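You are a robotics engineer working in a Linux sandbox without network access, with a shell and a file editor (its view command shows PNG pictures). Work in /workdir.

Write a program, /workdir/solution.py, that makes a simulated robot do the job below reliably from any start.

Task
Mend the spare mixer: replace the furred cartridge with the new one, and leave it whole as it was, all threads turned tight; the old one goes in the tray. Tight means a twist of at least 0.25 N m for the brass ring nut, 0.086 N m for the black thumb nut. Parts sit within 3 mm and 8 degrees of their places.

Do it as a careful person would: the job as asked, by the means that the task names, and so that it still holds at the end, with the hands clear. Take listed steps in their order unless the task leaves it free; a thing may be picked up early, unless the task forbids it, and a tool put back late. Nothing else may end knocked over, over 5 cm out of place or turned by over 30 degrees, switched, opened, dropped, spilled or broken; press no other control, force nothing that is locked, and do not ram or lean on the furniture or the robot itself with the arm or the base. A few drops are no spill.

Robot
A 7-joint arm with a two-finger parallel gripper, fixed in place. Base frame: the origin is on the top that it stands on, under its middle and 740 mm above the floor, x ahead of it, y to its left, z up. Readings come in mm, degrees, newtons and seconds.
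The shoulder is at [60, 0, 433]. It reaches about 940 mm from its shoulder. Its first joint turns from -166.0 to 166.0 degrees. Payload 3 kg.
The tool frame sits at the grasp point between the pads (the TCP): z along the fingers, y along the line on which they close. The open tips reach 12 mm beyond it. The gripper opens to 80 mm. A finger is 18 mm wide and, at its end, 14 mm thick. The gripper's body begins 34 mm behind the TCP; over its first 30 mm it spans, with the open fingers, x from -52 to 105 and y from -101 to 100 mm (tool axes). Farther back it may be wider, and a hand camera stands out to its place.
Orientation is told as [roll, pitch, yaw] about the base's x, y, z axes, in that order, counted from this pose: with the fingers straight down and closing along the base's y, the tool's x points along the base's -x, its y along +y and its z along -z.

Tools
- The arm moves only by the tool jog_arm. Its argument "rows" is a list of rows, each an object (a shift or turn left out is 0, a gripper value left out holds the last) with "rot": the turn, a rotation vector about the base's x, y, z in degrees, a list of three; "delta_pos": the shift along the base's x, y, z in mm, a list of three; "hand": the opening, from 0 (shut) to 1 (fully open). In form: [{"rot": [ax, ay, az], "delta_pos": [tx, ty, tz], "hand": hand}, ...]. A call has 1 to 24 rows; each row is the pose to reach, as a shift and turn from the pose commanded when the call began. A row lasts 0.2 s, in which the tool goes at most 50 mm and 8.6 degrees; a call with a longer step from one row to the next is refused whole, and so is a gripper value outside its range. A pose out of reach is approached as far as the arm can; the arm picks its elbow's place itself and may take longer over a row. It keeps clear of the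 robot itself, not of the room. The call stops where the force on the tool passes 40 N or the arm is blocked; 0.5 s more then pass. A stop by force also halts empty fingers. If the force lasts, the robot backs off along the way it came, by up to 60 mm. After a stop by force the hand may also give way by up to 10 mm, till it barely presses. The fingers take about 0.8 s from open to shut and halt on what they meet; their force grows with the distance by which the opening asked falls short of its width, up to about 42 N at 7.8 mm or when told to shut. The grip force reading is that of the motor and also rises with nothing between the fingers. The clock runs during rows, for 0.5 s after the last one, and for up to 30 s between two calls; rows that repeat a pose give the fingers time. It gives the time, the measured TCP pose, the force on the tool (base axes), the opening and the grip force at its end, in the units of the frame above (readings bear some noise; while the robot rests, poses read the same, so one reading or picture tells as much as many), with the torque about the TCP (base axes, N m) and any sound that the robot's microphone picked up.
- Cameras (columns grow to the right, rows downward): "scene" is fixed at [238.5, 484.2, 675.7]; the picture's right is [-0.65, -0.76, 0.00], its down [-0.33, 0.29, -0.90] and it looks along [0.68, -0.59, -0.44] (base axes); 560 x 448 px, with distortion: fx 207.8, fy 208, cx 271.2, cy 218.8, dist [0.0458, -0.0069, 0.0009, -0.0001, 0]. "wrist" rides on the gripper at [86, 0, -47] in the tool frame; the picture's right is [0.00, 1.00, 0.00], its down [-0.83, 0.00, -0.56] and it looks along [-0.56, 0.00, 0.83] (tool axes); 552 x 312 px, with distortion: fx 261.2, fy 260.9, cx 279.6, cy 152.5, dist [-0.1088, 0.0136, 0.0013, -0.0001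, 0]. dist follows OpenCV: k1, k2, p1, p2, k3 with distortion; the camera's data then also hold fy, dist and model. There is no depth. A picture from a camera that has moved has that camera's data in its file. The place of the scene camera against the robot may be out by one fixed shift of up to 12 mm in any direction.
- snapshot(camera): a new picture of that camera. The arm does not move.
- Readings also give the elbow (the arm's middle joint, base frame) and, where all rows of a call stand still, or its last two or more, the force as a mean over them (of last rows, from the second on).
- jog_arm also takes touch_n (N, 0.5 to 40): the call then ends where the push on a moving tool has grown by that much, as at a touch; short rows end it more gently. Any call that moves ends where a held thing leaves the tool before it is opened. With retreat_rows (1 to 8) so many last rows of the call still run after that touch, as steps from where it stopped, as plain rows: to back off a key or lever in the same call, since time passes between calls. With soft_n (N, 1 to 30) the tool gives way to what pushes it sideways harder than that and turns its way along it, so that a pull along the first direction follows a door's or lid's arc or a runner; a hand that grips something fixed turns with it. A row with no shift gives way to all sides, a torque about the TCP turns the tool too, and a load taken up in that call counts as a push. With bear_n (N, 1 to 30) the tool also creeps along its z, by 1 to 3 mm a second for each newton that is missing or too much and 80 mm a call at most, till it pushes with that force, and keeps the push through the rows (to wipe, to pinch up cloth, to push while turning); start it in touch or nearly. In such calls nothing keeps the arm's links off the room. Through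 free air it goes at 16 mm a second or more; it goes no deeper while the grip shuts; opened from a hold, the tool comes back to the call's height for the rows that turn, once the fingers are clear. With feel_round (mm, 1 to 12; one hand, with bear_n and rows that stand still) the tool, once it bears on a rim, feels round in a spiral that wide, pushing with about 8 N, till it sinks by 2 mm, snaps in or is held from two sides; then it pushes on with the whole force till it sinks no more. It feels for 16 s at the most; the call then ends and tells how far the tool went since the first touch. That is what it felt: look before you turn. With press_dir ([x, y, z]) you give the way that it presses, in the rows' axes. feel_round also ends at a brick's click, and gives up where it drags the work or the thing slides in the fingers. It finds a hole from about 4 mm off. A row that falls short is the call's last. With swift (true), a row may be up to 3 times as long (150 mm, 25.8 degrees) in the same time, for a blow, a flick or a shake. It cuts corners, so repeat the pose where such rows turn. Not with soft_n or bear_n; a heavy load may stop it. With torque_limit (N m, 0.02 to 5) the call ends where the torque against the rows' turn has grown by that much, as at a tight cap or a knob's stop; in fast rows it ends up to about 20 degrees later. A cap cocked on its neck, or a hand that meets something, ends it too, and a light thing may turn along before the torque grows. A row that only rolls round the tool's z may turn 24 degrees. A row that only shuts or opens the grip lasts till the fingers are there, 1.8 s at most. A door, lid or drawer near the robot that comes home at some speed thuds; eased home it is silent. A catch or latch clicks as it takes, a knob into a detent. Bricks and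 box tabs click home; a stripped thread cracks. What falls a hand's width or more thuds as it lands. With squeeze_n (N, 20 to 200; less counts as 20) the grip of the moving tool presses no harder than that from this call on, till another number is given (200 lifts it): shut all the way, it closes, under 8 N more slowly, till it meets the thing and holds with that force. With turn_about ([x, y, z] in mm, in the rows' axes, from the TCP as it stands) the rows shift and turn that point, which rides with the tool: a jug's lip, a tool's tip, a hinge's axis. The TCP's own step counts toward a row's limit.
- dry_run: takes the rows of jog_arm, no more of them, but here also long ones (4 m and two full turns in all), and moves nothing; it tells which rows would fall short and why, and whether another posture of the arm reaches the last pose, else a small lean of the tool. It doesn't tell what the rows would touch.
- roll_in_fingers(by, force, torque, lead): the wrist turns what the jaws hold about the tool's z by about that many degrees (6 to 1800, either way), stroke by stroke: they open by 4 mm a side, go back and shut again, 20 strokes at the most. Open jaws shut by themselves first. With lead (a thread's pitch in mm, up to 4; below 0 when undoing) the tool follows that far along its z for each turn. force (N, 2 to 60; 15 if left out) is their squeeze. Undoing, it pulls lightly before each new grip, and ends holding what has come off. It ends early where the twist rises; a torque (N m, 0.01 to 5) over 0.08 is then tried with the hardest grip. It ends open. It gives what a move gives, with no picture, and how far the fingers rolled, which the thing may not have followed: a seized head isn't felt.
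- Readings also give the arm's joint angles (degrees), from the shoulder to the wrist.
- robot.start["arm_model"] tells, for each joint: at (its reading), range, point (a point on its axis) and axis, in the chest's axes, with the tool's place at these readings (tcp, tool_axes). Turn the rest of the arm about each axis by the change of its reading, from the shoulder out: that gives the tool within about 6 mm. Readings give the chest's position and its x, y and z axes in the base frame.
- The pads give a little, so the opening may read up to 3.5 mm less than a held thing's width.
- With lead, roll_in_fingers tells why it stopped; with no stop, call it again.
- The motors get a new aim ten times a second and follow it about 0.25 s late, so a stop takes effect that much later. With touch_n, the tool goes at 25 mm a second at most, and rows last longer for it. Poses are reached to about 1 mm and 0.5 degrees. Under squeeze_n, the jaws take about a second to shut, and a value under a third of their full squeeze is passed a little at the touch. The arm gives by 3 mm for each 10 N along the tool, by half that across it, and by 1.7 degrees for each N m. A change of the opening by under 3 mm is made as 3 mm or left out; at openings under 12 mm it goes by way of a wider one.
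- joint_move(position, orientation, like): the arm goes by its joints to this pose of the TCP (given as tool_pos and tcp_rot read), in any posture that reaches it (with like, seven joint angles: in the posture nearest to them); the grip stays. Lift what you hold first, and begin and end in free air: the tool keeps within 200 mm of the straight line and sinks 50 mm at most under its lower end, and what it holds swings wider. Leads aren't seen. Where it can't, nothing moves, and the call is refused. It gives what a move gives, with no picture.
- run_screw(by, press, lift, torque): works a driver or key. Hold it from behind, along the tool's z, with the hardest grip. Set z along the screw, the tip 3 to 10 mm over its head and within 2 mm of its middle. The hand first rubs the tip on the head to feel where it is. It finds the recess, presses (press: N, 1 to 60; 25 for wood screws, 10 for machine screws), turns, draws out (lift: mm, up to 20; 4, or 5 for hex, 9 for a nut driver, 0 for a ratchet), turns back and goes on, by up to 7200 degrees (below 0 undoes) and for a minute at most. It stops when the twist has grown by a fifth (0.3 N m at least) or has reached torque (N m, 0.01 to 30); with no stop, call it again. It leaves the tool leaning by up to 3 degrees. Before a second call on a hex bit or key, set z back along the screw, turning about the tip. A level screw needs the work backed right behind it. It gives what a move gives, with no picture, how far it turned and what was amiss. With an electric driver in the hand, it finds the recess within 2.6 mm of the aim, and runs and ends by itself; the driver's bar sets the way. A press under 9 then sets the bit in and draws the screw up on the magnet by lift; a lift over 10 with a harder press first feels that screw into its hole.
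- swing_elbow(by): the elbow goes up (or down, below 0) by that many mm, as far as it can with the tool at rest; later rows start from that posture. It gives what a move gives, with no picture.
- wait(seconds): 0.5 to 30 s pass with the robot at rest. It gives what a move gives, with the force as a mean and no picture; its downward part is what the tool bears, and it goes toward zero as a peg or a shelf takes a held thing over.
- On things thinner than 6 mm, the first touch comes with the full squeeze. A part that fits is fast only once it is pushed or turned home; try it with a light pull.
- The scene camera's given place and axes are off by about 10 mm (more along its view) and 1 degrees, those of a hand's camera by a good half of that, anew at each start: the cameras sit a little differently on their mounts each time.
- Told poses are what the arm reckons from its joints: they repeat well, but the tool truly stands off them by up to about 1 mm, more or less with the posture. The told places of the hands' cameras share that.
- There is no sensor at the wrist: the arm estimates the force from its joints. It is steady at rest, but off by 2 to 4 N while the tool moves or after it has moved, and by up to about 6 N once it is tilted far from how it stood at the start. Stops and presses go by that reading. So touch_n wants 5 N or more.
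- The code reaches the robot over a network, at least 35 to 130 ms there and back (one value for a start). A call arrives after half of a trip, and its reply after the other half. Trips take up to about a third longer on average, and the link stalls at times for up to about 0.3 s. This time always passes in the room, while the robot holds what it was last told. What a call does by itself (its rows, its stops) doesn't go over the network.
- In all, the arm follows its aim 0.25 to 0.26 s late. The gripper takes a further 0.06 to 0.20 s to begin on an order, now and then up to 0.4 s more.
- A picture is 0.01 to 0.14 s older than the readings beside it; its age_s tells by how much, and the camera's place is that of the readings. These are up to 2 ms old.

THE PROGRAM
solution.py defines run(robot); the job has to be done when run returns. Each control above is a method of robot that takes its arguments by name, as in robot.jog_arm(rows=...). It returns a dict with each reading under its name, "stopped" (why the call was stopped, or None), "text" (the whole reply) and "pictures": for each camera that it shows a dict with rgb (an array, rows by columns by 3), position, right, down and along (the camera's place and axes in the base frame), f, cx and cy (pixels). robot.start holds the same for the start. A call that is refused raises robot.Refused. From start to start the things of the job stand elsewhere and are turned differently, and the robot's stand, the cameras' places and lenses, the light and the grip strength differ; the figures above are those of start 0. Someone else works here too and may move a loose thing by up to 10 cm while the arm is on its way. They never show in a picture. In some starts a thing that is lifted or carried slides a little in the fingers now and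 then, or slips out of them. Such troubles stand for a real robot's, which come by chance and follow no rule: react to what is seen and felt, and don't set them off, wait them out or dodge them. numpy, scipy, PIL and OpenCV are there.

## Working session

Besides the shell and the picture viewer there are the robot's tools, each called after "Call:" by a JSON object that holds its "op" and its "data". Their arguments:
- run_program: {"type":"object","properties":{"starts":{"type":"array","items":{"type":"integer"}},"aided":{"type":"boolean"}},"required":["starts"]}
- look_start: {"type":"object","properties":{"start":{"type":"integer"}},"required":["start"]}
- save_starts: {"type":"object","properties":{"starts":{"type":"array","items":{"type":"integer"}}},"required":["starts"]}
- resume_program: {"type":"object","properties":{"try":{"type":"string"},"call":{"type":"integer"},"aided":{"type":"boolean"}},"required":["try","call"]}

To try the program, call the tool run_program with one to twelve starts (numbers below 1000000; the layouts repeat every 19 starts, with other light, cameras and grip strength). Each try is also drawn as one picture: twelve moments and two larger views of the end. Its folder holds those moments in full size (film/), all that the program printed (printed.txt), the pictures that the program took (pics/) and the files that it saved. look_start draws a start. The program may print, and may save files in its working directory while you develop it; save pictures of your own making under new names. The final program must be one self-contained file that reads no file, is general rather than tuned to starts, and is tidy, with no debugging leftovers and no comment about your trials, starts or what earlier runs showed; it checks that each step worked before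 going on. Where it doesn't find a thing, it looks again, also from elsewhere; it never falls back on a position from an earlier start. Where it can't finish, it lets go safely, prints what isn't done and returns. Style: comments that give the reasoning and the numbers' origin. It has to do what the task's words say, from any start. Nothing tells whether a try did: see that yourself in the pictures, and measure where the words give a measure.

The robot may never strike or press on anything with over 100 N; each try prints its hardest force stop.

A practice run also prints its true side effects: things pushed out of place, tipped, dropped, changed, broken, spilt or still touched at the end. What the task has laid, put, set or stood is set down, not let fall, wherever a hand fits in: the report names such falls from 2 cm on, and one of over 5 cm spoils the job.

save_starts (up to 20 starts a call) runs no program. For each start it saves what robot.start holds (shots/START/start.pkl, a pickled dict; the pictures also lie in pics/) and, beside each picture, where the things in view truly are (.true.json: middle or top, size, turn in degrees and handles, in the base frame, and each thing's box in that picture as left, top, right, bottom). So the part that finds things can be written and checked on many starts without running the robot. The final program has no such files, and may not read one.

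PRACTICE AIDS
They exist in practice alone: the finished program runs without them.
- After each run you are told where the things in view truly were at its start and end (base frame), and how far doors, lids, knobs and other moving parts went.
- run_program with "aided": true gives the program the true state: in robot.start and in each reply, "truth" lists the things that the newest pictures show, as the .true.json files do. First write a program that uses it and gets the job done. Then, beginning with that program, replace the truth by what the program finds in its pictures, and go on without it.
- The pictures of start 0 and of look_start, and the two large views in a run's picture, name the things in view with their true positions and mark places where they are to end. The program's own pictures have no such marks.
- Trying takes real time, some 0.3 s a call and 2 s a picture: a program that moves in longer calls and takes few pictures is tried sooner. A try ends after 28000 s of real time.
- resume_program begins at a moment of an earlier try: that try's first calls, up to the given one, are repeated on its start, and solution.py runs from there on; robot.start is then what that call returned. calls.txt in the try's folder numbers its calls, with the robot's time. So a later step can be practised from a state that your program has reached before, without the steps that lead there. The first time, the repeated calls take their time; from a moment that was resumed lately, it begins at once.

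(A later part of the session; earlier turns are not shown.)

```bash
cd /workdir && cat src/e_arm.py src/f_bench.py
```

```text
# -------------------------------------------------------------------- moving
# A pose of the hand is kept as an aim: [x, y, z, lean about x, lean about y, yaw]. The
# yaw isn't wrapped, since it tells how far the wrist is wound.

DOWN = np.diag([-1.0, 1, -1])       # the tool's axes with no lean and no yaw
WIDE = 80.0                         # the full opening


def aim_at(point, yaw, lean=(0, 0)):
    return np.array([*point, *lean[:2], yaw], float)


def raised(aim, by):
    return aim + aim_at(Z * by, 0)


def backed(aim, by):
    """An aim so far behind this one, along the fingers."""
    return aim - aim_at(pose_of(aim).R[:, 2] * by, 0)


def pose_of(aim):
    return Pose(aim[:3], turn([aim[3], aim[4], 0]) @ turn(Z * aim[5]) @ DOWN)


def easy_yaw(point):
    """The hand's yaw over this point with the last joint in mid range (-209 to 119)."""
    return heading(point - SHOULDER) + 45


def easiest(yaw, point):
    """This yaw, give or take whole turns, with the wrist wound least."""
    return easy_yaw(point) + wrap(yaw - easy_yaw(point))


def aim_of(pose, near_yaw):
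    hinge = np.cross(-Z, pose.R[:, 2])
    lean = hinge * (180 - pose.tilt) / max(np.linalg.norm(hinge), 1e-9)
    yaw = heading((turn(-lean) @ pose.R @ DOWN)[:, 0])
    return aim_at(pose.p, near_yaw + wrap(yaw - near_yaw), lean)


def stops(start, aim, step):
    """Aims on the straight way to this one: step mm apart at most, and within what a row may turn."""
    way = aim - start
    only_rolls = np.abs(way[:5]).max() < 1e-6 and np.abs(aim[3:5]).max() < 1e-6
    rows = int(max(np.linalg.norm(way[:3]) / step, np.linalg.norm(way[3:]) / (22 if only_rolls else 7.5))) + 1
    return list(np.linspace(start, aim, rows + 1)[1:])


class Joints:
    """The arm's kinematics, from the model that the robot tells."""

    def __init__(self, start):
        model = start["arm_model"]
        chest = Pose(start["chest position"], np.transpose(start["chest axes"]))
        self.at, self.range = np.array(model["at"]), np.array(model["range"])
        self.points, self.axes = chest.out(model["point"]), np.array(model["axis"]) @ chest.R.T
        self.tool = chest @ Pose(model["tcp"], np.transpose(model["tool_axes"]))

    def posture(self, aim):
        """Joint angles and the wrist's place for an aim, with the elbow straight up; None out of reach."""
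        goal, bearing = pose_of(aim), heading(aim[:3] - SHOULDER)
        angles = np.array([bearing, 15, 0, 130, 0, 55, bearing - aim[5]])
        moving = [0, 1, 3, 4, 5, 6]
        for _ in range(25):
            link, points, axes = Pose(), [], []
            for point, axis, change in zip(self.points, self.axes, angles - self.at):
                points.append(link.out(point))
                axes.append(link.R @ axis)
                link = link @ Pose(point, turn(axis * change)) @ Pose(-point)
            tool = link @ self.tool
            miss = np.r_[goal.p - tool.p, turn_vector(goal.R @ tool.R.T)]
            if np.abs(miss).max() < 0.2:
                inside = (angles > self.range[:, 0] + 8) & (angles < self.range[:, 1] - 8)
                # The arm is stretched with its elbow at 27 degrees.
                return (angles, points[5]) if inside.all() and angles[3] > 42 else None
            slopes = np.c_[np.radians(np.cross(axes, tool.p - points)), axes].T
            step = np.linalg.lstsq(slopes[:, moving], miss, rcond=1e-4)[0]
            angles[moving] += step * min(1, 20 / np.abs(step).max())
        return None

    def awkward(self, aim):
        """Whether the wrist is bent inward and aside at once here, so that it would flip over as the hand rises."""
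        angles, _ = self.posture(aim)
        outward, aside, _ = angles[5] * towards(angles[4])
        return outward < 0 and abs(aside) > 6


class Arm:
    """The robot's controls in terms of aims. It keeps the aim last given, since rows count from that."""

    def __init__(self, robot):
        self.robot = robot
        self.joints = Joints(robot.start)
        self.reply = robot.start
        self.aim = self.at
        self.holding, self.width = None, 0.0    # the part in the fingers, and the opening on it
        self.heard = ""
        self.barred = []                    # aims that the arm has fallen short of
        self.mount = self.grey = None       # of the hand camera, once they are known

    @property
    def pose(self):
        attitude = Rotation.from_euler("xyz", self.reply["tcp_rot"], degrees=True).as_matrix()
        return Pose(self.reply["tool_pos"], attitude @ DOWN)

    @property
    def at(self):
        """The measured pose, as an aim."""
        return aim_of(self.pose, heading(self.pose.p - SHOULDER) - sum(self.reply["joint angles"][4::2]))

    @property
    def opening(self):
        return self.reply["opening"]

    @property
    def force(self):
        return np.array(self.reply["contact_force"])

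    def look(self):
        picture = self.robot.snapshot(camera="wrist")["pictures"]["wrist"]
        return View(picture, self.pose, self.mount, self.opening, self.grey)

    def note(self, reply):
        """Keep a reply, and watch the fingers: slack or shut ones have lost what they held."""
        self.reply = reply
        self.heard += str(reply.get("heard", ""))
        part = self.holding
        if part and (reply["grip_force"] < 8 or self.opening < 2 or "left the tool" in reply["text"]):
            self.holding, self.aim = None, self.at
            raise Setback(f"the {part.name} has slipped out of the fingers")
        if part and abs(self.opening - self.width) > 4:
            self.width, self.aim = self.opening, self.at
            raise Setback(f"the {part.name} has shifted in the fingers")

    def follow(self, aims, opening=None, **options):
        """Go through these aims, a row each. Tells whether the hand got to the end unstopped."""
        hand = {} if opening is None else {"hand": float(np.clip(opening / WIDE, 0, 1))}
        for done in range(0, len(aims), 24):
            start, batch = pose_of(self.aim), aims[done:done + 24]
            rows = [{"delta_pos": (goal.p - start.p).tolist(),
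                     "rot": turn_vector(goal.R @ start.R.T).tolist(), **hand} for goal in map(pose_of, batch)]
            self.note(self.robot.jog_arm(rows=rows, **options))
            short = "out of reach" in self.reply["text"]
            self.aim = self.at if short or self.reply["stopped"] else np.array(batch[-1])
            if short:
                self.barred.append(aims[-1])
            if short or self.reply["stopped"]:
                return False
        return True

    def go(self, aim, step=40.0, rest=0, **options):
        """Go straight to an aim by so many mm a row, and stay there for rest rows."""
        return self.follow(stops(self.aim, aim, step) + rest * [aim], **options)

    def settle(self, aim):
        """In free air, bring the reading onto the aim: friction leaves the arm up to 1 mm off."""
        for _ in range(3):
            miss = np.abs(aim - self.at)
            if miss[:2].max() < 0.25 and miss[2:].max() < 0.5:
                break
            self.aim = self.at
            self.go(aim, rest=1)
        self.aim = np.array(aim)

    def feel(self, aim, step, force=7):
        """Go toward an aim till the hand touches something; gives the way left.

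        The joints' friction can feign a touch, but only a real one comes again at the same place.
        """
        left = np.inf
        while True:
            arrived = self.go(aim, step, touch_n=force)
            before, left = left, np.linalg.norm((aim - self.at)[:3])
            if arrived or not 3 < left < before - 1:
                return left

    def swing(self, aim):
        """Go to an aim by the joints, and so into the arm's usual posture, if that can be done."""
        posture, goal = self.joints.posture(aim), pose_of(aim)
        orientation = Rotation.from_matrix(goal.R @ DOWN).as_euler("xyz", degrees=True)
        with contextlib.suppress(self.robot.Refused):
            if posture:
                self.note(self.robot.joint_move(position=goal.p.tolist(), orientation=orientation.tolist(),
                                                like=posture[0].tolist()))
                self.aim = self.at if self.reply["stopped"] else aim

    def straighten(self):
        """In free air, put the elbow back up. It creeps aside as the arm works, which uses up the wrist's range."""
        if abs(self.reply["joint angles"][2]) > 15:
            self.swing(self.aim)

    def unwind(self):
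        """Get a joint off its stop. The hand swings wide in that, so it goes well above the leaflet first."""
        self.go(raised(self.aim, max(0, 350 - self.aim[2])))
        point = at_height(SHOULDER + 480 * towards(heading(self.aim[:3] - SHOULDER)), 350)
        self.swing(aim_at(point, easy_yaw(point)))

    def shut(self, part, width):
        """Shut the fingers on a part, and check that they read this width."""
        self.go(self.aim, rest=1, opening=0)
        self.width = self.opening
        if abs(self.width - width) > 4.5:
            raise Setback(f"the fingers missed the {part.name}")
        self.holding = part

    def open(self, opening):
        self.holding = None
        self.go(self.aim, opening=opening)


# ----------------------------------------------------------------- the bench

# Measured in pictures of the hand: its flat body, the box and the camera at its sides, the flange, the wrist.
HAND = [Block((-22, -103, -105), (22, 103, -34)), Block((-53, -25, -95), (-22, 25, -44)),
        Block((22, -28, -100), (110, 28, -36)), Block((-46, -103, -145), (46, 103, -100)),
        Block((-60, -60, -290), (60, 60, -145))]
HAND_CORNERS = np.vstack([block.corners for block in HAND])
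# The robot's own foot plate, which juts out over the table, and its first link.
STAND = [Block((-190, -110, 0), (160, 232, 100)), Round((100, 95), (500, 95), pose=Pose(SHOULDER * X))]


class Bench:
    """What stands where, and how much room that leaves the hand."""

    CELL, HALF = 10, 600        # of the map of the table

    def __init__(self, mixer, views):
        self.board = mixer      # the mixer's frame as it was found; the mixer itself stands loose
        self.where = {MIXER: mixer}
        self.where.update({part: self.seat(part) for part in (OLD, RING_NUT, COLLAR, LEVER, THUMB_NUT)})
        self.cells = mixer.out(level_grid((0, 0), self.HALF, self.CELL, 0))
        table = self.map_table(views)
        self.fixed, self.fixed_points = [(STAND, Pose())], hull_points(STAND)
        leaflet = self.find_leaflet(views, table)
        if leaflet:
            sheet = (leaflet @ LEAFLET.pose).out(np.mgrid[-210:211:14, 0:309:14, -40:1:40].reshape(3, -1).T)
            self.fixed, self.fixed_points = self.fixed + [([LEAFLET], leaflet)], np.vstack([self.fixed_points, sheet])
            table &= ~Block((-210, 0, -1), (210, 300, 1), pose=leaflet).holds(self.cells)
        self.to_edge = self.CELL * ndimage.distance_transform_edt(table)

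    def map_table(self, views):
        """The cells that show wood or board. The closing bridges glare and what stands on them."""
        top = np.any([view.shows(self.cells, view.paint("wood") + view.paint("blue")) for view in views], axis=0)
        pieces = ndimage.label(ndimage.binary_opening(top, iterations=2))[0]
        top = pieces == np.argmax(np.bincount(pieces.ravel())[1:]) + 1
        return ndimage.binary_fill_holes(ndimage.binary_closing(top, np.ones((3, 15))))

    def find_leaflet(self, views, table):
        """The pose of the leaflet, which hides an oblong of the table top, or None."""
        outline = np.zeros(table.shape, np.uint8)
        cv2.fillConvexPoly(outline, cv2.convexHull(np.argwhere(table)[:, ::-1].astype(np.int32)), 1)
        foot = find_oblong(self.cells, (outline - 2.0 * table) * ~STAND[0].holds(self.cells + Z), (420, 100))
        if not foot:
            return None
        foot = min((foot @ upright((0, 0, 0), yaw) @ Pose(-50 * Y) for yaw in (0, 180)),
                   key=lambda front: apart(front.p, self.board.p))
        # What it hides fans out behind it, so its ends are known least.
        return max((fit_pose(views, [LEAFLET], foot @ upright(X * x, yaw), (24, 16, 10, 6, 3), (20, 20, 0.001),
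                             (0.001, 0.001, 6), self.things()) for x in range(-210, 211, 70) for yaw in (-8, 8)),
                   key=second)[0]

    @property
    def mixer(self):
        return self.where[MIXER]

    def seat(self, part):
        return self.mixer @ Pose(Z * part.seat)

    def note(self, part, pose):
        """Keep a thing's pose. The parts on the mixer go along with it."""
        if part is MIXER:
            shift = pose @ self.mixer.inverse()
            self.where.update({rider: shift @ self.where[rider] for rider in filter(self.on_mixer, self.where)})
        self.where[part] = pose

    def on_mixer(self, part):
        """Whether a part is in its seat or somewhere along the stud above it."""
        pose = self.where[part]
        return apart(pose.p, self.mixer.p) < 15 and OLD.seat - 5 < pose.p[2] < entry(part) + 2

    def in_tray(self, part):
        return self.level(self.where[part].out(part.middle)) == self.where[TRAY].p[2] + TRAY_FLOOR

    def cell_of(self, points):
        cells = np.round((np.clip(self.board.into(points), -self.HALF, self.HALF) + self.HALF) / self.CELL).astype(int)
        return cells[..., 1], cells[..., 0]

    def inland(self, points):
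        """How far these points are from the edge of the free table top."""
        return self.to_edge[self.cell_of(points)]

    def levels(self, points, but=None):
        """The height of what lies under these points; nan beyond the table."""
        levels = np.where(self.inland(points) > 0, 0.0, np.nan)
        tops = [(BOARD, self.board, BOARD_TOP)]
        tops += [(part.shape[0], self.where[part], top) for part, top in ((MIXER, BODY[0].high[2]), (TRAY, TRAY_FLOOR))
                 if part in self.where and part is not but]
        for block, pose, top in tops:
            local = pose.into(points)
            levels[np.all(((local > block.low) & (local < block.high))[:, :2], 1)] = pose.p[2] + top
        return levels

    def level(self, point, but=None):
        return self.levels(np.array([point]), but)[0]

    def ground(self, view, but):
        """For each pixel, the height of the bare ground that it should show; -1 on known things and beyond the table."""
        pixels = np.indices(view.size).T.reshape(-1, 2)
        ground = np.full(len(pixels), -1.0)
        things = self.things(but) + [([BOARD], self.board)]
        for level in np.unique(np.nan_to_num(self.levels(self.cells.reshape(-1, 3), but))):
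            points = view.on_level(pixels, level)
            there = self.levels(points, but) == level
            there[there] = view.sees(points[there], things)
            ground[there] = level
        return ground.reshape(view.size[::-1])

    def under_fingers(self, aim, opening):
        """The least gap between the fingertips and the ground."""
        tips = pose_of(aim).out([(x, side * (opening / 2 + y), 12) for x in (-9, 9) for y in (0, 17) for side in (-1, 1)])
        return np.min(tips[:, 2] - np.nan_to_num(self.levels(tips)))

    def things(self, but=None):
        """The (solids, pose) that may hide a part or be taken for it. A coloured part may lie on a small grey one."""
        return self.fixed + [(part.solids, pose) for part, pose in self.where.items() if part is not but
                             and (but in GREY or part not in GREY or self.on_mixer(part))]

    def obstacles(self, but=None):
        return np.vstack([self.fixed_points] + [pose.out(part.points) for part, pose in self.where.items()
                                                if part is not but])

    def blocks(self, part, shift):
        """Whether a part would run into something as it slides by this shift."""
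        points = self.where[part].out(part.middle + 0.85 * (part.points - part.middle))
        points = points + np.linspace(0 * shift, shift, 8)[1:, None]
        things = [(other.solids, pose) for other, pose in self.where.items() if other is not part]
        return any(solid.holds(pose.into(points)).any()
                   for solids, pose in self.fixed + things + [([BOARD], self.board)] for solid in solids)

    def props_up(self, part, pose):
        """Whether a ledge or another thing is near enough for a part at this pose to lean on it."""
        points = pose.out(part.points)
        return np.ptp(self.levels(points, part)) != 0 or cdist(points, self.obstacles(part)).min() < 10

    def carrying_way(self, part, start, goal):
        """Corners of the way on which a fall does least harm: over bare table, and far from its edge."""
        tops, obstacles = np.zeros(self.to_edge.shape), self.obstacles(part)
        np.maximum.at(tops, self.cell_of(obstacles), obstacles[:, 2])
        tops = ndimage.gaussian_filter(ndimage.maximum_filter(tops, 2 * round(part.radius / self.CELL) + 3), 1)
        harm = 1 + tops / 6 + np.maximum(0, 180 - self.to_edge) / 25
        corners = np.vstack([at_height(start, 0), at_height(goal, 0), self.cells[40:84:4, 32:96:4].reshape(-1, 3)])
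        legs = np.linspace(corners[:, None], corners, 40)
        costs = harm[self.cell_of(legs)].mean(0) * np.linalg.norm(legs[-1] - legs[0], axis=-1) + 20
        onward, way = dijkstra(costs, indices=1, return_predecessors=True)[1], [0]
        while way[-1] != 1:
            way.append(onward[way[-1]])
        return corners[way]

    def room(self, aim, obstacles, opening, load=()):
        """The least gap between the obstacles and the hand with its fingers and the blocks of its load."""
        tool = pose_of(aim)
        near = tool.into(obstacles[np.sum((obstacles - tool.out(-100 * Z)) ** 2, 1) < 230 ** 2])
        corners = tool.out(HAND_CORNERS)
        return min(np.min(corners[:, 2] - np.nan_to_num(self.levels(corners))),
                   *(block.distance(near) for block in (*HAND, *finger_solids(opening), *load)))
```

```bash
cd /workdir && cat src/g_hand.py
```

```text
# ------------------------------------------------------------------ handling

GAP = 20.0          # kept to anything else on the way; a part may slide 10 mm down in the fingers
PLAY = 16.0         # by which the fingers open wider than a part
CLEAR = 215.0       # a height of the TCP at which the empty hand passes over the mixer
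NUDGE = 70.0        # the length of a push; it takes a part from the middle of the plinth over its side
SURE = 0.42         # of a likeness: a thing in view gives 0.55 or more, a wrong fit about 0.3


class Handler:
    """Finds loose things, takes them up and puts them down."""

    def __init__(self, robot):
        self.robot = robot
        self.arm = Arm(robot)
        self.bench = None
        self.camera = None      # a view of the hand camera, for working out what others would show
        self.held = None        # the held part's pose in the tool frame
        self.missed = None      # the thing that wasn't where it should be

    # ---- looking

    def look_down(self, point, yaw, height=450):
        """A picture from high over a point. Leaning by 34 degrees points the camera straight down."""
        arm, outward = self.arm, towards(heading(point - SHOULDER))
        point = SHOULDER + np.clip(apart(point, SHOULDER), 350, 650) * outward
        aim = aim_at(at_height(point, height) + 45 * towards(yaw), easiest(yaw, point), 34 * towards(yaw + 90))
        arm.go(raised(arm.aim, max(0, min(330, height) - arm.aim[2])))
        arm.go(aim, rest=1, opening=WIDE)
        return arm.look()

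    def look_round(self, points, turns):
        """Pictures from these points with the wrist at these angles from its middle."""
        views = []
        for point, angle in zip(points, turns):
            self.arm.go(aim_at(point, easy_yaw(point) + angle), rest=1)
            self.arm.straighten()
            views.append(self.arm.look())
        return views

    def survey(self):
        """Find the mixer, the true place of the hand camera, the table's extent and what stands on it."""
        arm, pictures = self.arm, self.robot.start["pictures"]
        wide = [View(pictures["scene"]), View(pictures["wrist"], arm.pose, opening=arm.opening)]
        for bearing in heading(arm.pose.p - SHOULDER) + np.array([0, -40, 40, 0]):
            board = find_board(wide)
            if board:
                across = min((board.yaw - 90, board.yaw + 90), key=lambda yaw: abs(wrap(yaw - easy_yaw(board.p))))
                views = [self.look_down(board.p, across)]
                wide += views
                board = find_board(views)
            if board:
                arm.grey = views[0].grey = board_grey(views[0], board)
                views += self.look_round(board.out([(x, 0, 300) for x in (-70, 0, 70)]), (120, 0, -120))
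                mixer, score = find_mixer(views, board)
                if score > 0.55:
                    views += self.look_round([mixer.out(Z * CLEAR)] * 3, (-120, 0, 120))
                    mixer, _ = calibrate(views, mixer, [BOARD] + WHOLE, (5, 3, 2, 2))
                    arm.mount, self.camera, self.bench = views[0].mount, views[0], Bench(mixer, views)
                    trace("survey", mixer.p, mixer.yaw, score, arm.mount.p)
                    for part in (TRAY, NEW):
                        self.bench.note(part, (self.sight(part, views[0]) or [self.locate(part)])[0])
                    return
            wide.append(self.look_down(SHOULDER + 480 * towards(bearing), bearing + 90))
        raise Trouble("the mixer is nowhere to be seen")

    def sight(self, part, view):
        """The part's likeliest poses in one picture, if there are any."""
        found = search(view, part, self.bench.ground(view, part), self.bench.things(part))
        trace("sight", part.name, [(f[0], f[1].p, f[1].tilt) for f in found[:3]])
        return [pose for like, pose in found[:3] if like > SURE]

    def look_at(self, part, point, sides):
        """A near picture of a point of a part, from a side that isn't yet in sides; None if there is no such."""
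        bench, view = self.bench, copy.copy(self.camera)
        obstacles, others = bench.obstacles(), bench.things(part)
        options = []
        for angle, height, back, aside in itertools.product(range(-135, 136, 45), (110, 150, 200, 260),
                                                            (10, 60, 120, 200, -40), (0, -70, 70, -140, 140)):
            yaw = easy_yaw(point) + angle
            aim = aim_at(upright(point, yaw).out([-back, aside, height]), yaw)
            ray = pose_of(aim).out(view.mount.p) - point
            if all(abs(wrap(heading(ray) - side)) > 55 for side in sides):
                options.append((height + abs(back - 10) + abs(aside) + abs(yaw - self.arm.aim[5]) / 10, aim))
        best, choice = np.inf, None
        for cost, aim in itertools.takewhile(lambda option: option[0] < best, sorted(options, key=first)):
            view.tool = pose_of(aim)
            if view.sees(point + circle(part.span)).all():
                cost += 600 * np.mean(~view.sees(point + circle(part.radius), others))
                if cost < best and bench.room(aim, obstacles, WIDE) > GAP and self.reaches(aim):
                    best, choice = cost, aim
        if choice is None:
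            return None
        sides.append(heading(pose_of(choice).out(view.mount.p) - point))
        self.travel(choice, WIDE)
        return self.arm.look()

    def examine(self, part, point):
        """The pose of a part near this point on which near pictures from two sides agree, or None."""
        views, guesses, sides = [], [], []
        others = self.bench.things(part)

        def likes(pose):
            return np.array([likeness(view, part, fit_pose([view], part.shape, pose, (2, 2), others=others)[0], others)
                             for view in views])

        while len(sides) < (4 if views else 2):
            view = self.look_at(part, point, sides)
            if not view:
                return None
            guesses += [guess for guess in self.sight(part, view) if apart(guess.p, point) < 200]
            if not guesses:
                continue
            views.append(view)
            pose = max((fit_pose(views, part.shape, guess, (10, 7, 5, 3, 2, 2), (5, 5, 5), (3, 3, 6), others)[0]
                        for guess in guesses), key=lambda fit: likes(fit).sum())
            if len(views) > 1:
                pose = best_attitude(views, part, pose, others)
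            point, pose = pose.out(part.middle), self.grounded(part, pose, views)
            sure = np.sum(likes(pose) > SURE) >= 2
            trace("examine", part.name, likes(pose), pose.p, pose.tilt, pose.yaw)
            if LUG in part.solids and pose.tilt < 45:
                pose = turn_to_lug(views, pose)
            if part is THUMB_NUT:
                pose = turn_to_hole(views, pose, others) or (pose if len(sides) == 4 else None)
            if sure and pose:
                return pose
        return None

    def grounded(self, part, pose, views):
        """The nearest pose that rests squarely on the ground, unless the pictures speak against it."""
        others, middle, hinge = self.bench.things(part), pose.out(part.middle), np.cross(pose.R[:, 2], Z)
        square = turn(hinge * ((pose.tilt + 45) % 90 - 45) / max(np.linalg.norm(hinge), 1e-9)) @ pose.R
        rest = part.resting(square, at_height(middle, np.nan_to_num(self.bench.level(middle, part))))
        rest, score = fit_pose(views, part.shape, rest, (4, 2, 2), *FLAT, others)
        _, free = fit_pose(views, part.shape, pose, (2,), *FLAT, others)
        needed = max(0.5, free - 0.2) if part is LEVER or self.bench.props_up(part, pose) else SURE
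        trace("ground", score, free, needed, pose.tilt)
        return rest if score > min(free, needed) and not sunk_in(part, rest, others) else pose

    def locate(self, part):
        """Find a thing: first near its last known place, then from over the whole bench."""
        bench = self.bench
        last = bench.where[part].out(part.middle) if part in bench.where else bench.board.p
        # The hand can't go low while it isn't known where the mixer is.
        pose = None if part is MIXER else self.examine(part, at_height(last, np.nan_to_num(bench.level(last, part)) + 15))
        corners = bench.board.out([(-110, -110, 0), (190, -110, 0), (190, 110, 0), (-110, 110, 0)])
        for spot, height in ((last, 300), *((corner, 320) for corner in corners), (bench.board.p, 450)):
            if pose:
                break
            with contextlib.suppress(Setback):
                guesses = self.sight(part, self.look_down(spot, easy_yaw(spot), height))
                while guesses and not pose:
                    bench.note(part, guesses[0])
                    pose = self.examine(part, guesses[0].out(part.middle))
                    guesses = [guess for guess in guesses if apart(guess.p, guesses[0].p) > 50]
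        if not pose:
            raise Trouble(f"the {part.name} is nowhere to be seen")
        bench.note(part, pose)
        return pose

    def confirm(self, part):
        """Check in a picture from here that a thing is where it should be. Gives its exact pose."""
        arm, bench, view = self.arm, self.bench, self.arm.look()
        others = bench.things(part) + ([(arm.holding.solids, arm.pose @ self.held)] if arm.holding else [])
        pose = bench.where[part]
        if np.abs(arm.aim[3:5]).max() < 5 and pose.tilt < 5:
            pose, score = fit_pose([view], part.shape, pose, (6, 4, 2, 2), *FLAT, others)
        else:   # a flat view or an unsure height leave it open how far off the thing is
            pose, score = fit_pose([view], part.shape, pose, (6, 4, 2, 2), (3, 3, 0.1), (1, 1, 1), others, view.camera.R)
            pose = Pose(at_height(pose.p, bench.where[part].p[2]), bench.where[part].R)
        trace("confirm", part.name, score, painted(view, part, pose), pose.p - bench.where[part].p, wrap(pose.yaw - bench.where[part].yaw))
        if score < SURE:
            self.missed = part
            raise Setback(f"the {part.name} isn't where it was")
        return pose

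    def check_hold(self):
        """See how the part sits in the fingers. Tells whether it has at most slid straight down.

        From this close the picture is about 1 mm off, and more along its line of sight, so
        small changes and those that don't make for a clearly better fit are not believed.
        """
        part, view = self.arm.holding, self.arm.look()
        pose, axes = view.tool @ self.held, view.tool.R
        if view.sees(pose.out(part.bulk)).mean() < 0.3:     # held crosswise, it is behind the fingers
            return True
        slid, score = max((fit_pose([view], part.shape, Pose(-Z * slide) @ pose, (6, 4, 2, 2), (0.02, 0.02, 2),
                                    (0.02, 0.02, 0.5)) for slide in range(-9, 28, 3)), key=second)
        swings = range(-12, 13, 12) if score > 0.6 else range(-84, 85, 12)
        free, best = max((fit_pose([view], part.shape, view.tool @ Pose(Z * slide, turn(Y * swing)) @ self.held,
                                   (8, 5, 3, 2), (3, 0.3, 3), (0.5, 5, 0.5), axes=axes)
                          for slide in (0, 5, 10) for swing in swings), key=second)
        shift = free.out(part.middle) - pose.out(part.middle)
        askew = best > score + 0.12 and (np.hypot(*shift[:2]) > 2.5 or (pose.inverse() @ free).tilt > 5)
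        trace("hold", part.name, score, slid.p[2] - pose.p[2], "free", best, axes.T @ shift, (pose.inverse() @ free).tilt, askew)
        if max(score, best) < SURE:
            return False
        if askew or abs(slid.p[2] - pose.p[2]) > 1.8:
            self.held = view.tool.inverse() @ (free if askew else slid)
        return not askew

    # ---- getting about

    def load(self):
        """Boxes round the held part's solids, in the tool frame."""
        part = self.arm.holding
        corners = [solid.edges(1e3 * X, 5)[0] for solid in part.solids] if part else []
        return [Block(points.min(0), points.max(0), pose=self.held) for points in corners]

    def reaches(self, aim):
        """Whether the arm gets there with its wrist, which is about 70 mm round, well clear."""
        if any(apart(aim, bar) < 40 and abs(aim[5] - bar[5]) < 45 for bar in self.arm.barred):
            return False
        wrists = [(self.arm.joints.posture(stop) or (None, np.zeros(3)))[1] for stop in (aim, backed(aim, 55))]
        return all(wrist[2] > 130 and np.linalg.norm(self.bench.obstacles() - wrist, axis=1).min() > 90
                   for wrist in wrists)

    def route(self, aim, opening):
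        """Aims from over the hand to over this one. A load is kept as low as it can be, so that it can't fall far."""
        arm, load = self.arm, self.load()
        obstacles = self.bench.obstacles(arm.holding)
        points = self.bench.carrying_way(arm.holding, arm.aim, aim) if load else np.array([arm.aim, aim])
        done = np.cumsum([0] + [apart(a, b) + 1e-6 for a, b in zip(points, points[1:])])
        # The hand turns on the middle of the way. Turning far while it leans would wind the wrist to its stops.
        stages, hands = done[-1] * np.array([0, 0.3, 0.7, 1]), np.array([arm.aim, arm.aim, aim, aim])
        hands[1:3, 3:5] *= abs(aim[5] - arm.aim[5]) <= 45
        marks = np.union1d(done, stages)
        corners = np.column_stack([np.interp(marks, done, values) for values in points.T[:2]]
                                  + [np.interp(marks, stages, values) for values in hands.T[2:]])
        way = [arm.aim]
        for a, b in zip(corners, corners[1:]):
            steps = max(apart(a, b) / (20 if load else 35), np.linalg.norm((a - b)[3:]) / 7.4)
            way += list(np.linspace(a, b, int(np.ceil(steps)) + 1)[1:])
        way = np.array(way)
        for stop in way:
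            hang = max([12] + [-np.min(block.corners @ pose_of(stop).R[2]) for block in load])
            floor = max((min if load else max)(arm.aim[2], aim[2]), BOARD_TOP + GAP + hang)
            stop[2] = max(floor, 400)
            while stop[2] > floor and (room := self.bench.room(stop, obstacles, opening, load)) > GAP:
                stop[2] = max(floor, stop[2] - np.clip(room - GAP, 5, 50))
        way[:, 2] = np.minimum(np.maximum.accumulate(way[:, 2]), np.maximum.accumulate(way[::-1, 2])[::-1])
        return list(way)

    def travel(self, aim, opening=None):
        arm = self.arm
        for _ in range(2):
            way = [arm.aim] + self.route(aim, max(arm.opening, opening or 0))
            if arm.follow([stop for a, b in zip(way, way[1:]) for stop in stops(a, b, 36)], opening):
                arm.straighten()
                if abs(arm.aim[2] - aim[2]) < 0.1 or arm.go(aim):
                    return
            blocked = arm.reply["stopped"]
            arm.unwind()
            if blocked:
                break
        arm.barred.append(aim)
        raise Setback("the hand was stopped on its way")

    # ---- taking up and putting down

    def yaw_to_fit(self, held):
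        """The hand's yaw over the mixer that turns a part held like this the mixer's way."""
        mixer = self.bench.mixer
        return easiest(mixer.yaw - (Pose(R=DOWN) @ held).yaw, mixer.p)

    def ready(self, part, aim):
        """Whether a part that is taken at this aim can go onto the mixer without a new grip."""
        pose = self.bench.where[part]
        wound = self.yaw_to_fit(pose_of(aim).inverse() @ pose) - easy_yaw(self.bench.mixer.p)
        return (pose.tilt < 3 and not aim[3:5].any() and abs(wound) < 150
                and np.linalg.norm(aim[:3] - pose.out(Z * part.grip)) < 2)

    def grasp_options(self, part, point, yaws, width):
        """(cost, aim) for the ways to get one of a part's grips. The hand may swing about the line on which it closes."""
        bench, pose = self.bench, self.bench.where[part]
        obstacles, own = bench.obstacles(part), pose.out(part.points)
        # However it swings, the tips go no deeper than with a straight hand, and not to the ground.
        floor = max(own[:, 2].min() + 1.5, (point[2] - 12) * (pose.tilt < 45))
        fingers = [Block(*np.sort([(-9, side * (width / 2 + 3), -30), (9, side * (width / 2 + 20), 12)], axis=0))
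                   for side in (-1, 1)]
        for yaw, swing in itertools.product(yaws, range(-40, 51, 5 if len(yaws) < 5 else 10)):
            aim = aim_at(point, easiest(yaw, point), swing * towards(yaw + 90))
            aim = raised(aim, max(0, floor - pose_of(aim).out([(-9, 0, 12), (9, 0, 12)])[:, 2].min()))
            ledge = max(0, 1 - bench.under_fingers(aim, width + PLAY))      # like the board's edge
            aim = raised(aim, ledge)
            tool, room = pose_of(aim), bench.room(aim, obstacles, width + PLAY)
            if room > 2 and ledge < 11 and all(block.distance(tool.into(own)) > 0 for block in (*fingers, HAND[0])):
                tilt, _ = self.righting(part, tool.inverse() @ pose)
                wound = abs(aim[5] - easy_yaw(point) + 20)
                yield (2 * tilt + 0.3 * abs(swing) + 0.02 * wound - 25 * self.ready(part, aim)
                       + 5 * ledge - 2 * min(room, 12), aim)

    def gets_to(self, aim, opening, obstacles):
        """Whether the hand can come down to an aim, wide open till it is near."""
        way = ((aim, opening), (backed(aim, 25), opening), (backed(aim, 55), WIDE), (raised(backed(aim, 55), 40), WIDE))
        return all(self.bench.room(stop, obstacles, width) > 2 for stop, width in way) and self.reaches(aim)

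    def grasp(self, part):
        """The best aim for taking a part as it lies and its width there, or None.

        Next to something else it may be taken with the side of the pads, 5 mm off their middle.
        """
        obstacles = self.bench.obstacles(part)
        for (point, yaws, width), off in itertools.product(grips(part, self.bench.where[part]), (0, 5)):
            point = point + off * towards(heading(point - obstacles[cdist([point], obstacles).argmin()]))
            for _, aim in sorted(self.grasp_options(part, point, yaws, width), key=first):
                if self.gets_to(aim, width + PLAY, obstacles):
                    return aim, width
        return None

    def nudge(self, part):
        """The first and last aim of the best push with one open finger that gets a part more room, or None."""
        bench, pose = self.bench, self.bench.where[part]
        obstacles, bulk, middle = bench.obstacles(part), pose.out(part.bulk), pose.out(part.middle)
        options = []
        for bearing in bench.mixer.yaw + np.arange(0, 360, 15):
            goal = middle + NUDGE * towards(bearing)
            if bench.inland(goal) >= min(50, bench.inland(middle)) and not bench.blocks(part, goal - middle):
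                freedom = cdist([goal[:2]], obstacles[:, :2]).min()
                options += [(abs(swing) / 3 + abs(aside) * 10 + angle % 90 - freedom, bearing, aside, angle, swing, side)
                            for aside in (0, -0.6, 0.6) for angle in range(0, 360, 45)
                            for swing in range(-30, 46, 15) for side in (-1, 1)]
        for _, bearing, aside, angle, swing, side in sorted(options, key=first):
            track = upright(at_height(middle, bulk[:, 2].min() + 4 + abs(swing) / 10), bearing)
            tip = track.out([track.into(bulk)[:, 0].min() - 15, aside * part.radius, 0])
            aim = aim_at(tip, easiest(bearing + angle, tip), swing * towards(bearing + angle + 90))
            aim[:3] -= pose_of(aim).R @ [0, side * (WIDE / 2 + 7), 12]
            way = np.linspace(aim, aim + aim_at(NUDGE * towards(bearing), 0), 6)
            if (all(bench.under_fingers(stop, WIDE) > 1.5 and bench.room(stop, obstacles, WIDE) > 1.5 for stop in way)
                    and self.gets_to(aim, WIDE, bench.obstacles()) and self.reaches(way[-1])):
                return aim, way[-1]
        return None

    def get_at(self, part):
        """The best grasp of a part, which is first pushed to where there is one."""
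        for _ in range(4):
            if grasp := self.grasp(part):
                return grasp
            if not (push := self.nudge(part)):
                break
            trace("nudge", part.name, push[0], push[1])
            self.travel(backed(push[0], 55), WIDE)
            if self.arm.feel(push[0], step=4) < 3:
                self.arm.feel(push[1], step=4)
            self.arm.go(backed(self.arm.aim, 55), step=15)
            self.locate(part)
        raise Trouble(f"the hand can't get at the {part.name}")

    @staticmethod
    def righting(part, held):
        """The least tilt with which a part held like this can be put down, and the hand's swing for it."""
        points, options = held.out(part.points), []
        for swing in range(-72, 73, 2):
            attitude = turn(Y * swing) @ DOWN
            if np.min(HAND_CORNERS @ attitude[2]) > np.min(points @ attitude[2]) + 8:
                options.append((Pose(R=attitude @ held.R).tilt, swing))
        return min(options, key=lambda option: option[0] + abs(option[1]) / 5)

    def close_on(self, part, aim, width):
        """Go the last bit to an aim, stopping at any touch, and shut the fingers on the part."""
        arm = self.arm
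        arm.settle(arm.aim)
        if arm.feel(aim, step=4, force=8) > 2.5:
            raise Setback(f"the fingers met something over the {part.name}")
        arm.shut(part, width)
        trace("grip", part.name, arm.opening, arm.at - aim)
        self.held = arm.pose.inverse() @ self.bench.where[part]
        self.held.p[1] -= self.held.out(part.middle)[1]     # the fingers centre it

    def pick(self, part):
        """Take up a loose part, keeping it in view on the way down."""
        arm, bench = self.arm, self.bench
        aim, width = self.get_at(part)
        trace("pick", part.name, aim, width)
        self.travel(backed(aim, 55), WIDE)
        for distance, opening in ((40, WIDE), (30, width + PLAY)):
            shift = self.confirm(part) @ bench.where[part].inverse()
            bench.note(part, shift @ bench.where[part])
            aim = aim_of(shift @ pose_of(aim), aim[5])
            arm.go(backed(aim, distance), opening=opening)
        self.close_on(part, aim, width)
        if not arm.go(backed(arm.aim, 40), step=10):
            raise Setback(f"the {part.name} is caught on something")

    def free_spots(self):
        """(cost, spot) for parking a part: near the mixer, yet with room all round for the hand and for rolling."""
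        bench, found = self.bench, []
        spots = bench.board.out([(x, y, 0) for x in range(-235, 320, 15) for y in range(-180, 241, 15)])
        for spot, level, inland in zip(spots, bench.levels(spots), bench.inland(spots)):
            way, reach = apart(spot, bench.mixer.p), apart(spot, SHOULDER)
            cramped = np.maximum(0, [130 - inland, 160 - STAND[0].distance([spot]), 170 - way, abs(reach - 510) - 140]).sum()
            if level in (0, BOARD_TOP) and 310 < reach < 720:
                found.append((way / 10 + cramped / 3, at_height(spot, level)))
        return found

    def set_down_aim(self, spots, margin, tips):
        """The aim that stands the held part on the best of these (cost, spot) that leaves room.

        The ground has to be even for margin round its foot. tips are angles by which the
        hand may lean outward to reach farther.
        """
        bench, part, width = self.bench, self.arm.holding, self.arm.width
        obstacles, load = bench.obstacles(part), self.load()
        _, swing = self.righting(part, self.held)
        # A lever that lands on its tip will lie down backward from there.
        margin, lead = (45, 55) if self.nose_down(aim_at((0, 0, 0), 0, swing * Y)) else (margin, 0)
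        rim = circle(part.radius + margin)
        spots = [(cost, spot) for cost, spot in spots if np.all(bench.levels(spot + rim) == spot[2])]
        yaws = [(abs(angle) / 10, self.yaw_to_fit(self.held) + angle) for angle in range(-180, 180, 30)]
        options = [(cost + turned + abs(wrap(yaw - easy_yaw(spot) + 20)) / 30 + 2 * tip, spot, yaw, tip)
                   for cost, spot in spots for turned, yaw in yaws for tip in tips]
        best, aim = np.inf, None
        for cost, spot, yaw, tip in sorted(options, key=first):
            if cost > best:
                break
            lean = swing * towards(yaw + 90) - tip * towards(heading(spot - SHOULDER) + 90)
            attitude = pose_of(aim_at(spot, yaw, lean)).R @ self.held.R
            rest = part.resting(attitude, spot + lead * at_height(attitude[:, 2], 0))
            option = aim_of(rest @ self.held.inverse(), easy_yaw(spot))
            near = pose_of(option).into(obstacles[np.abs(obstacles - spot).max(1) < 150])
            room = min(bench.room(option, obstacles, width + PLAY),
                       *(block.distance(near) * 8 / margin for block in load))
            cost += 2 * max(0, GAP - room)
            if (cost < best and room > 6 and bench.under_fingers(option, WIDE) > -2
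                    and self.reaches(option) and not self.arm.joints.awkward(option)
                    and all(bench.room(raised(option, by), obstacles, width, load) > 6 for by in range(30, 160, 25))):
                best, aim = cost, option
        if aim is None:
            raise Trouble(f"there is no room to put the {part.name} down")
        trace("put", part.name, aim, best)
        return aim

    def nose_down(self, aim):
        """Whether the hand holds the lever, and so that at this aim it would land on its tip."""
        return self.arm.holding is LEVER and (pose_of(aim) @ self.held).R[2, 0] < -0.3

    def lay_flat(self):
        """Roll the lever down over its tip, on which it has landed. It turns in the fingers as they straighten."""
        arm, start = self.arm, self.arm.aim
        pose = arm.pose @ self.held
        tip = min(pose.out(LEVER.points), key=lambda point: point[2])
        hinge = np.cross(pose.R[:, 2], Z)
        hinge *= pose.tilt / np.linalg.norm(hinge)
        arc = [aim_at(tip + turn(hinge * share) @ (start[:3] - tip) - Z, start[5], start[3:5] * max(0, 1 - 2 * share))
               for share in np.linspace(0, 1, 30)]
        arm.follow([stop for stop in arc if stop[2] > tip[2] + 24])
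        arm.go(aim_at(at_height(arm.aim, tip[2] + 13), start[5]), step=2)
        self.held = arm.pose.inverse() @ LEVER.resting(turn(hinge) @ pose.R, at_height(arm.aim, tip[2]))

    def put_down(self, spots, margin=8, tips=(0,), into=None):
        """Stand the held part on one of these spots, going by touch for the last bit, and let go."""
        arm, bench, part = self.arm, self.bench, self.arm.holding
        for _ in range(2):
            aim = self.set_down_aim(spots, margin, tips)
            self.travel(raised(aim, 45))
            if self.check_hold():
                break
        if into and apart(self.confirm(into).p, bench.where[into].p) > 2 * margin:
            self.missed = into
            raise Setback(f"the {into.name} has been moved")
        arm.feel(raised(aim, -2), step=2, force=6)
        if self.nose_down(aim):
            self.lay_flat()
        pose = arm.pose @ self.held
        middle = pose.out(part.middle)
        attitude = turn(Z * pose.yaw) if pose.tilt < 20 else pose.R
        bench.note(part, part.resting(attitude, at_height(middle, bench.level(middle))))
        trace("down", part.name, arm.at - aim, arm.force[2], bench.where[part].p)
        if abs(self.held.R[1, 2]) > 0.8:        # held by its ends, it is still on its side
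            self.tip_over(part)
        self.let_go()
        arm.open(WIDE)

    def tip_over(self, part):
        """Open the fingers and, with one of them against its upper edge, tip the part over onto its foot."""
        arm, pose = self.arm, self.bench.where[part]
        arm.open(WIDE)
        arm.go(aim_at(pose.out(part.middle) + Z * (part.radius / 2 + 12), arm.aim[5]), step=5)
        arm.go(arm.aim - aim_at(at_height(pose.R[:, 2], 0) * (WIDE / 2 + 5), 0), step=4, touch_n=8)

    def let_go(self):
        """Open the fingers and draw them off what they held."""
        arm, self.held = self.arm, None
        arm.open(max(arm.opening, arm.width + PLAY))
        arm.go(backed(arm.aim, 50), step=15)
```

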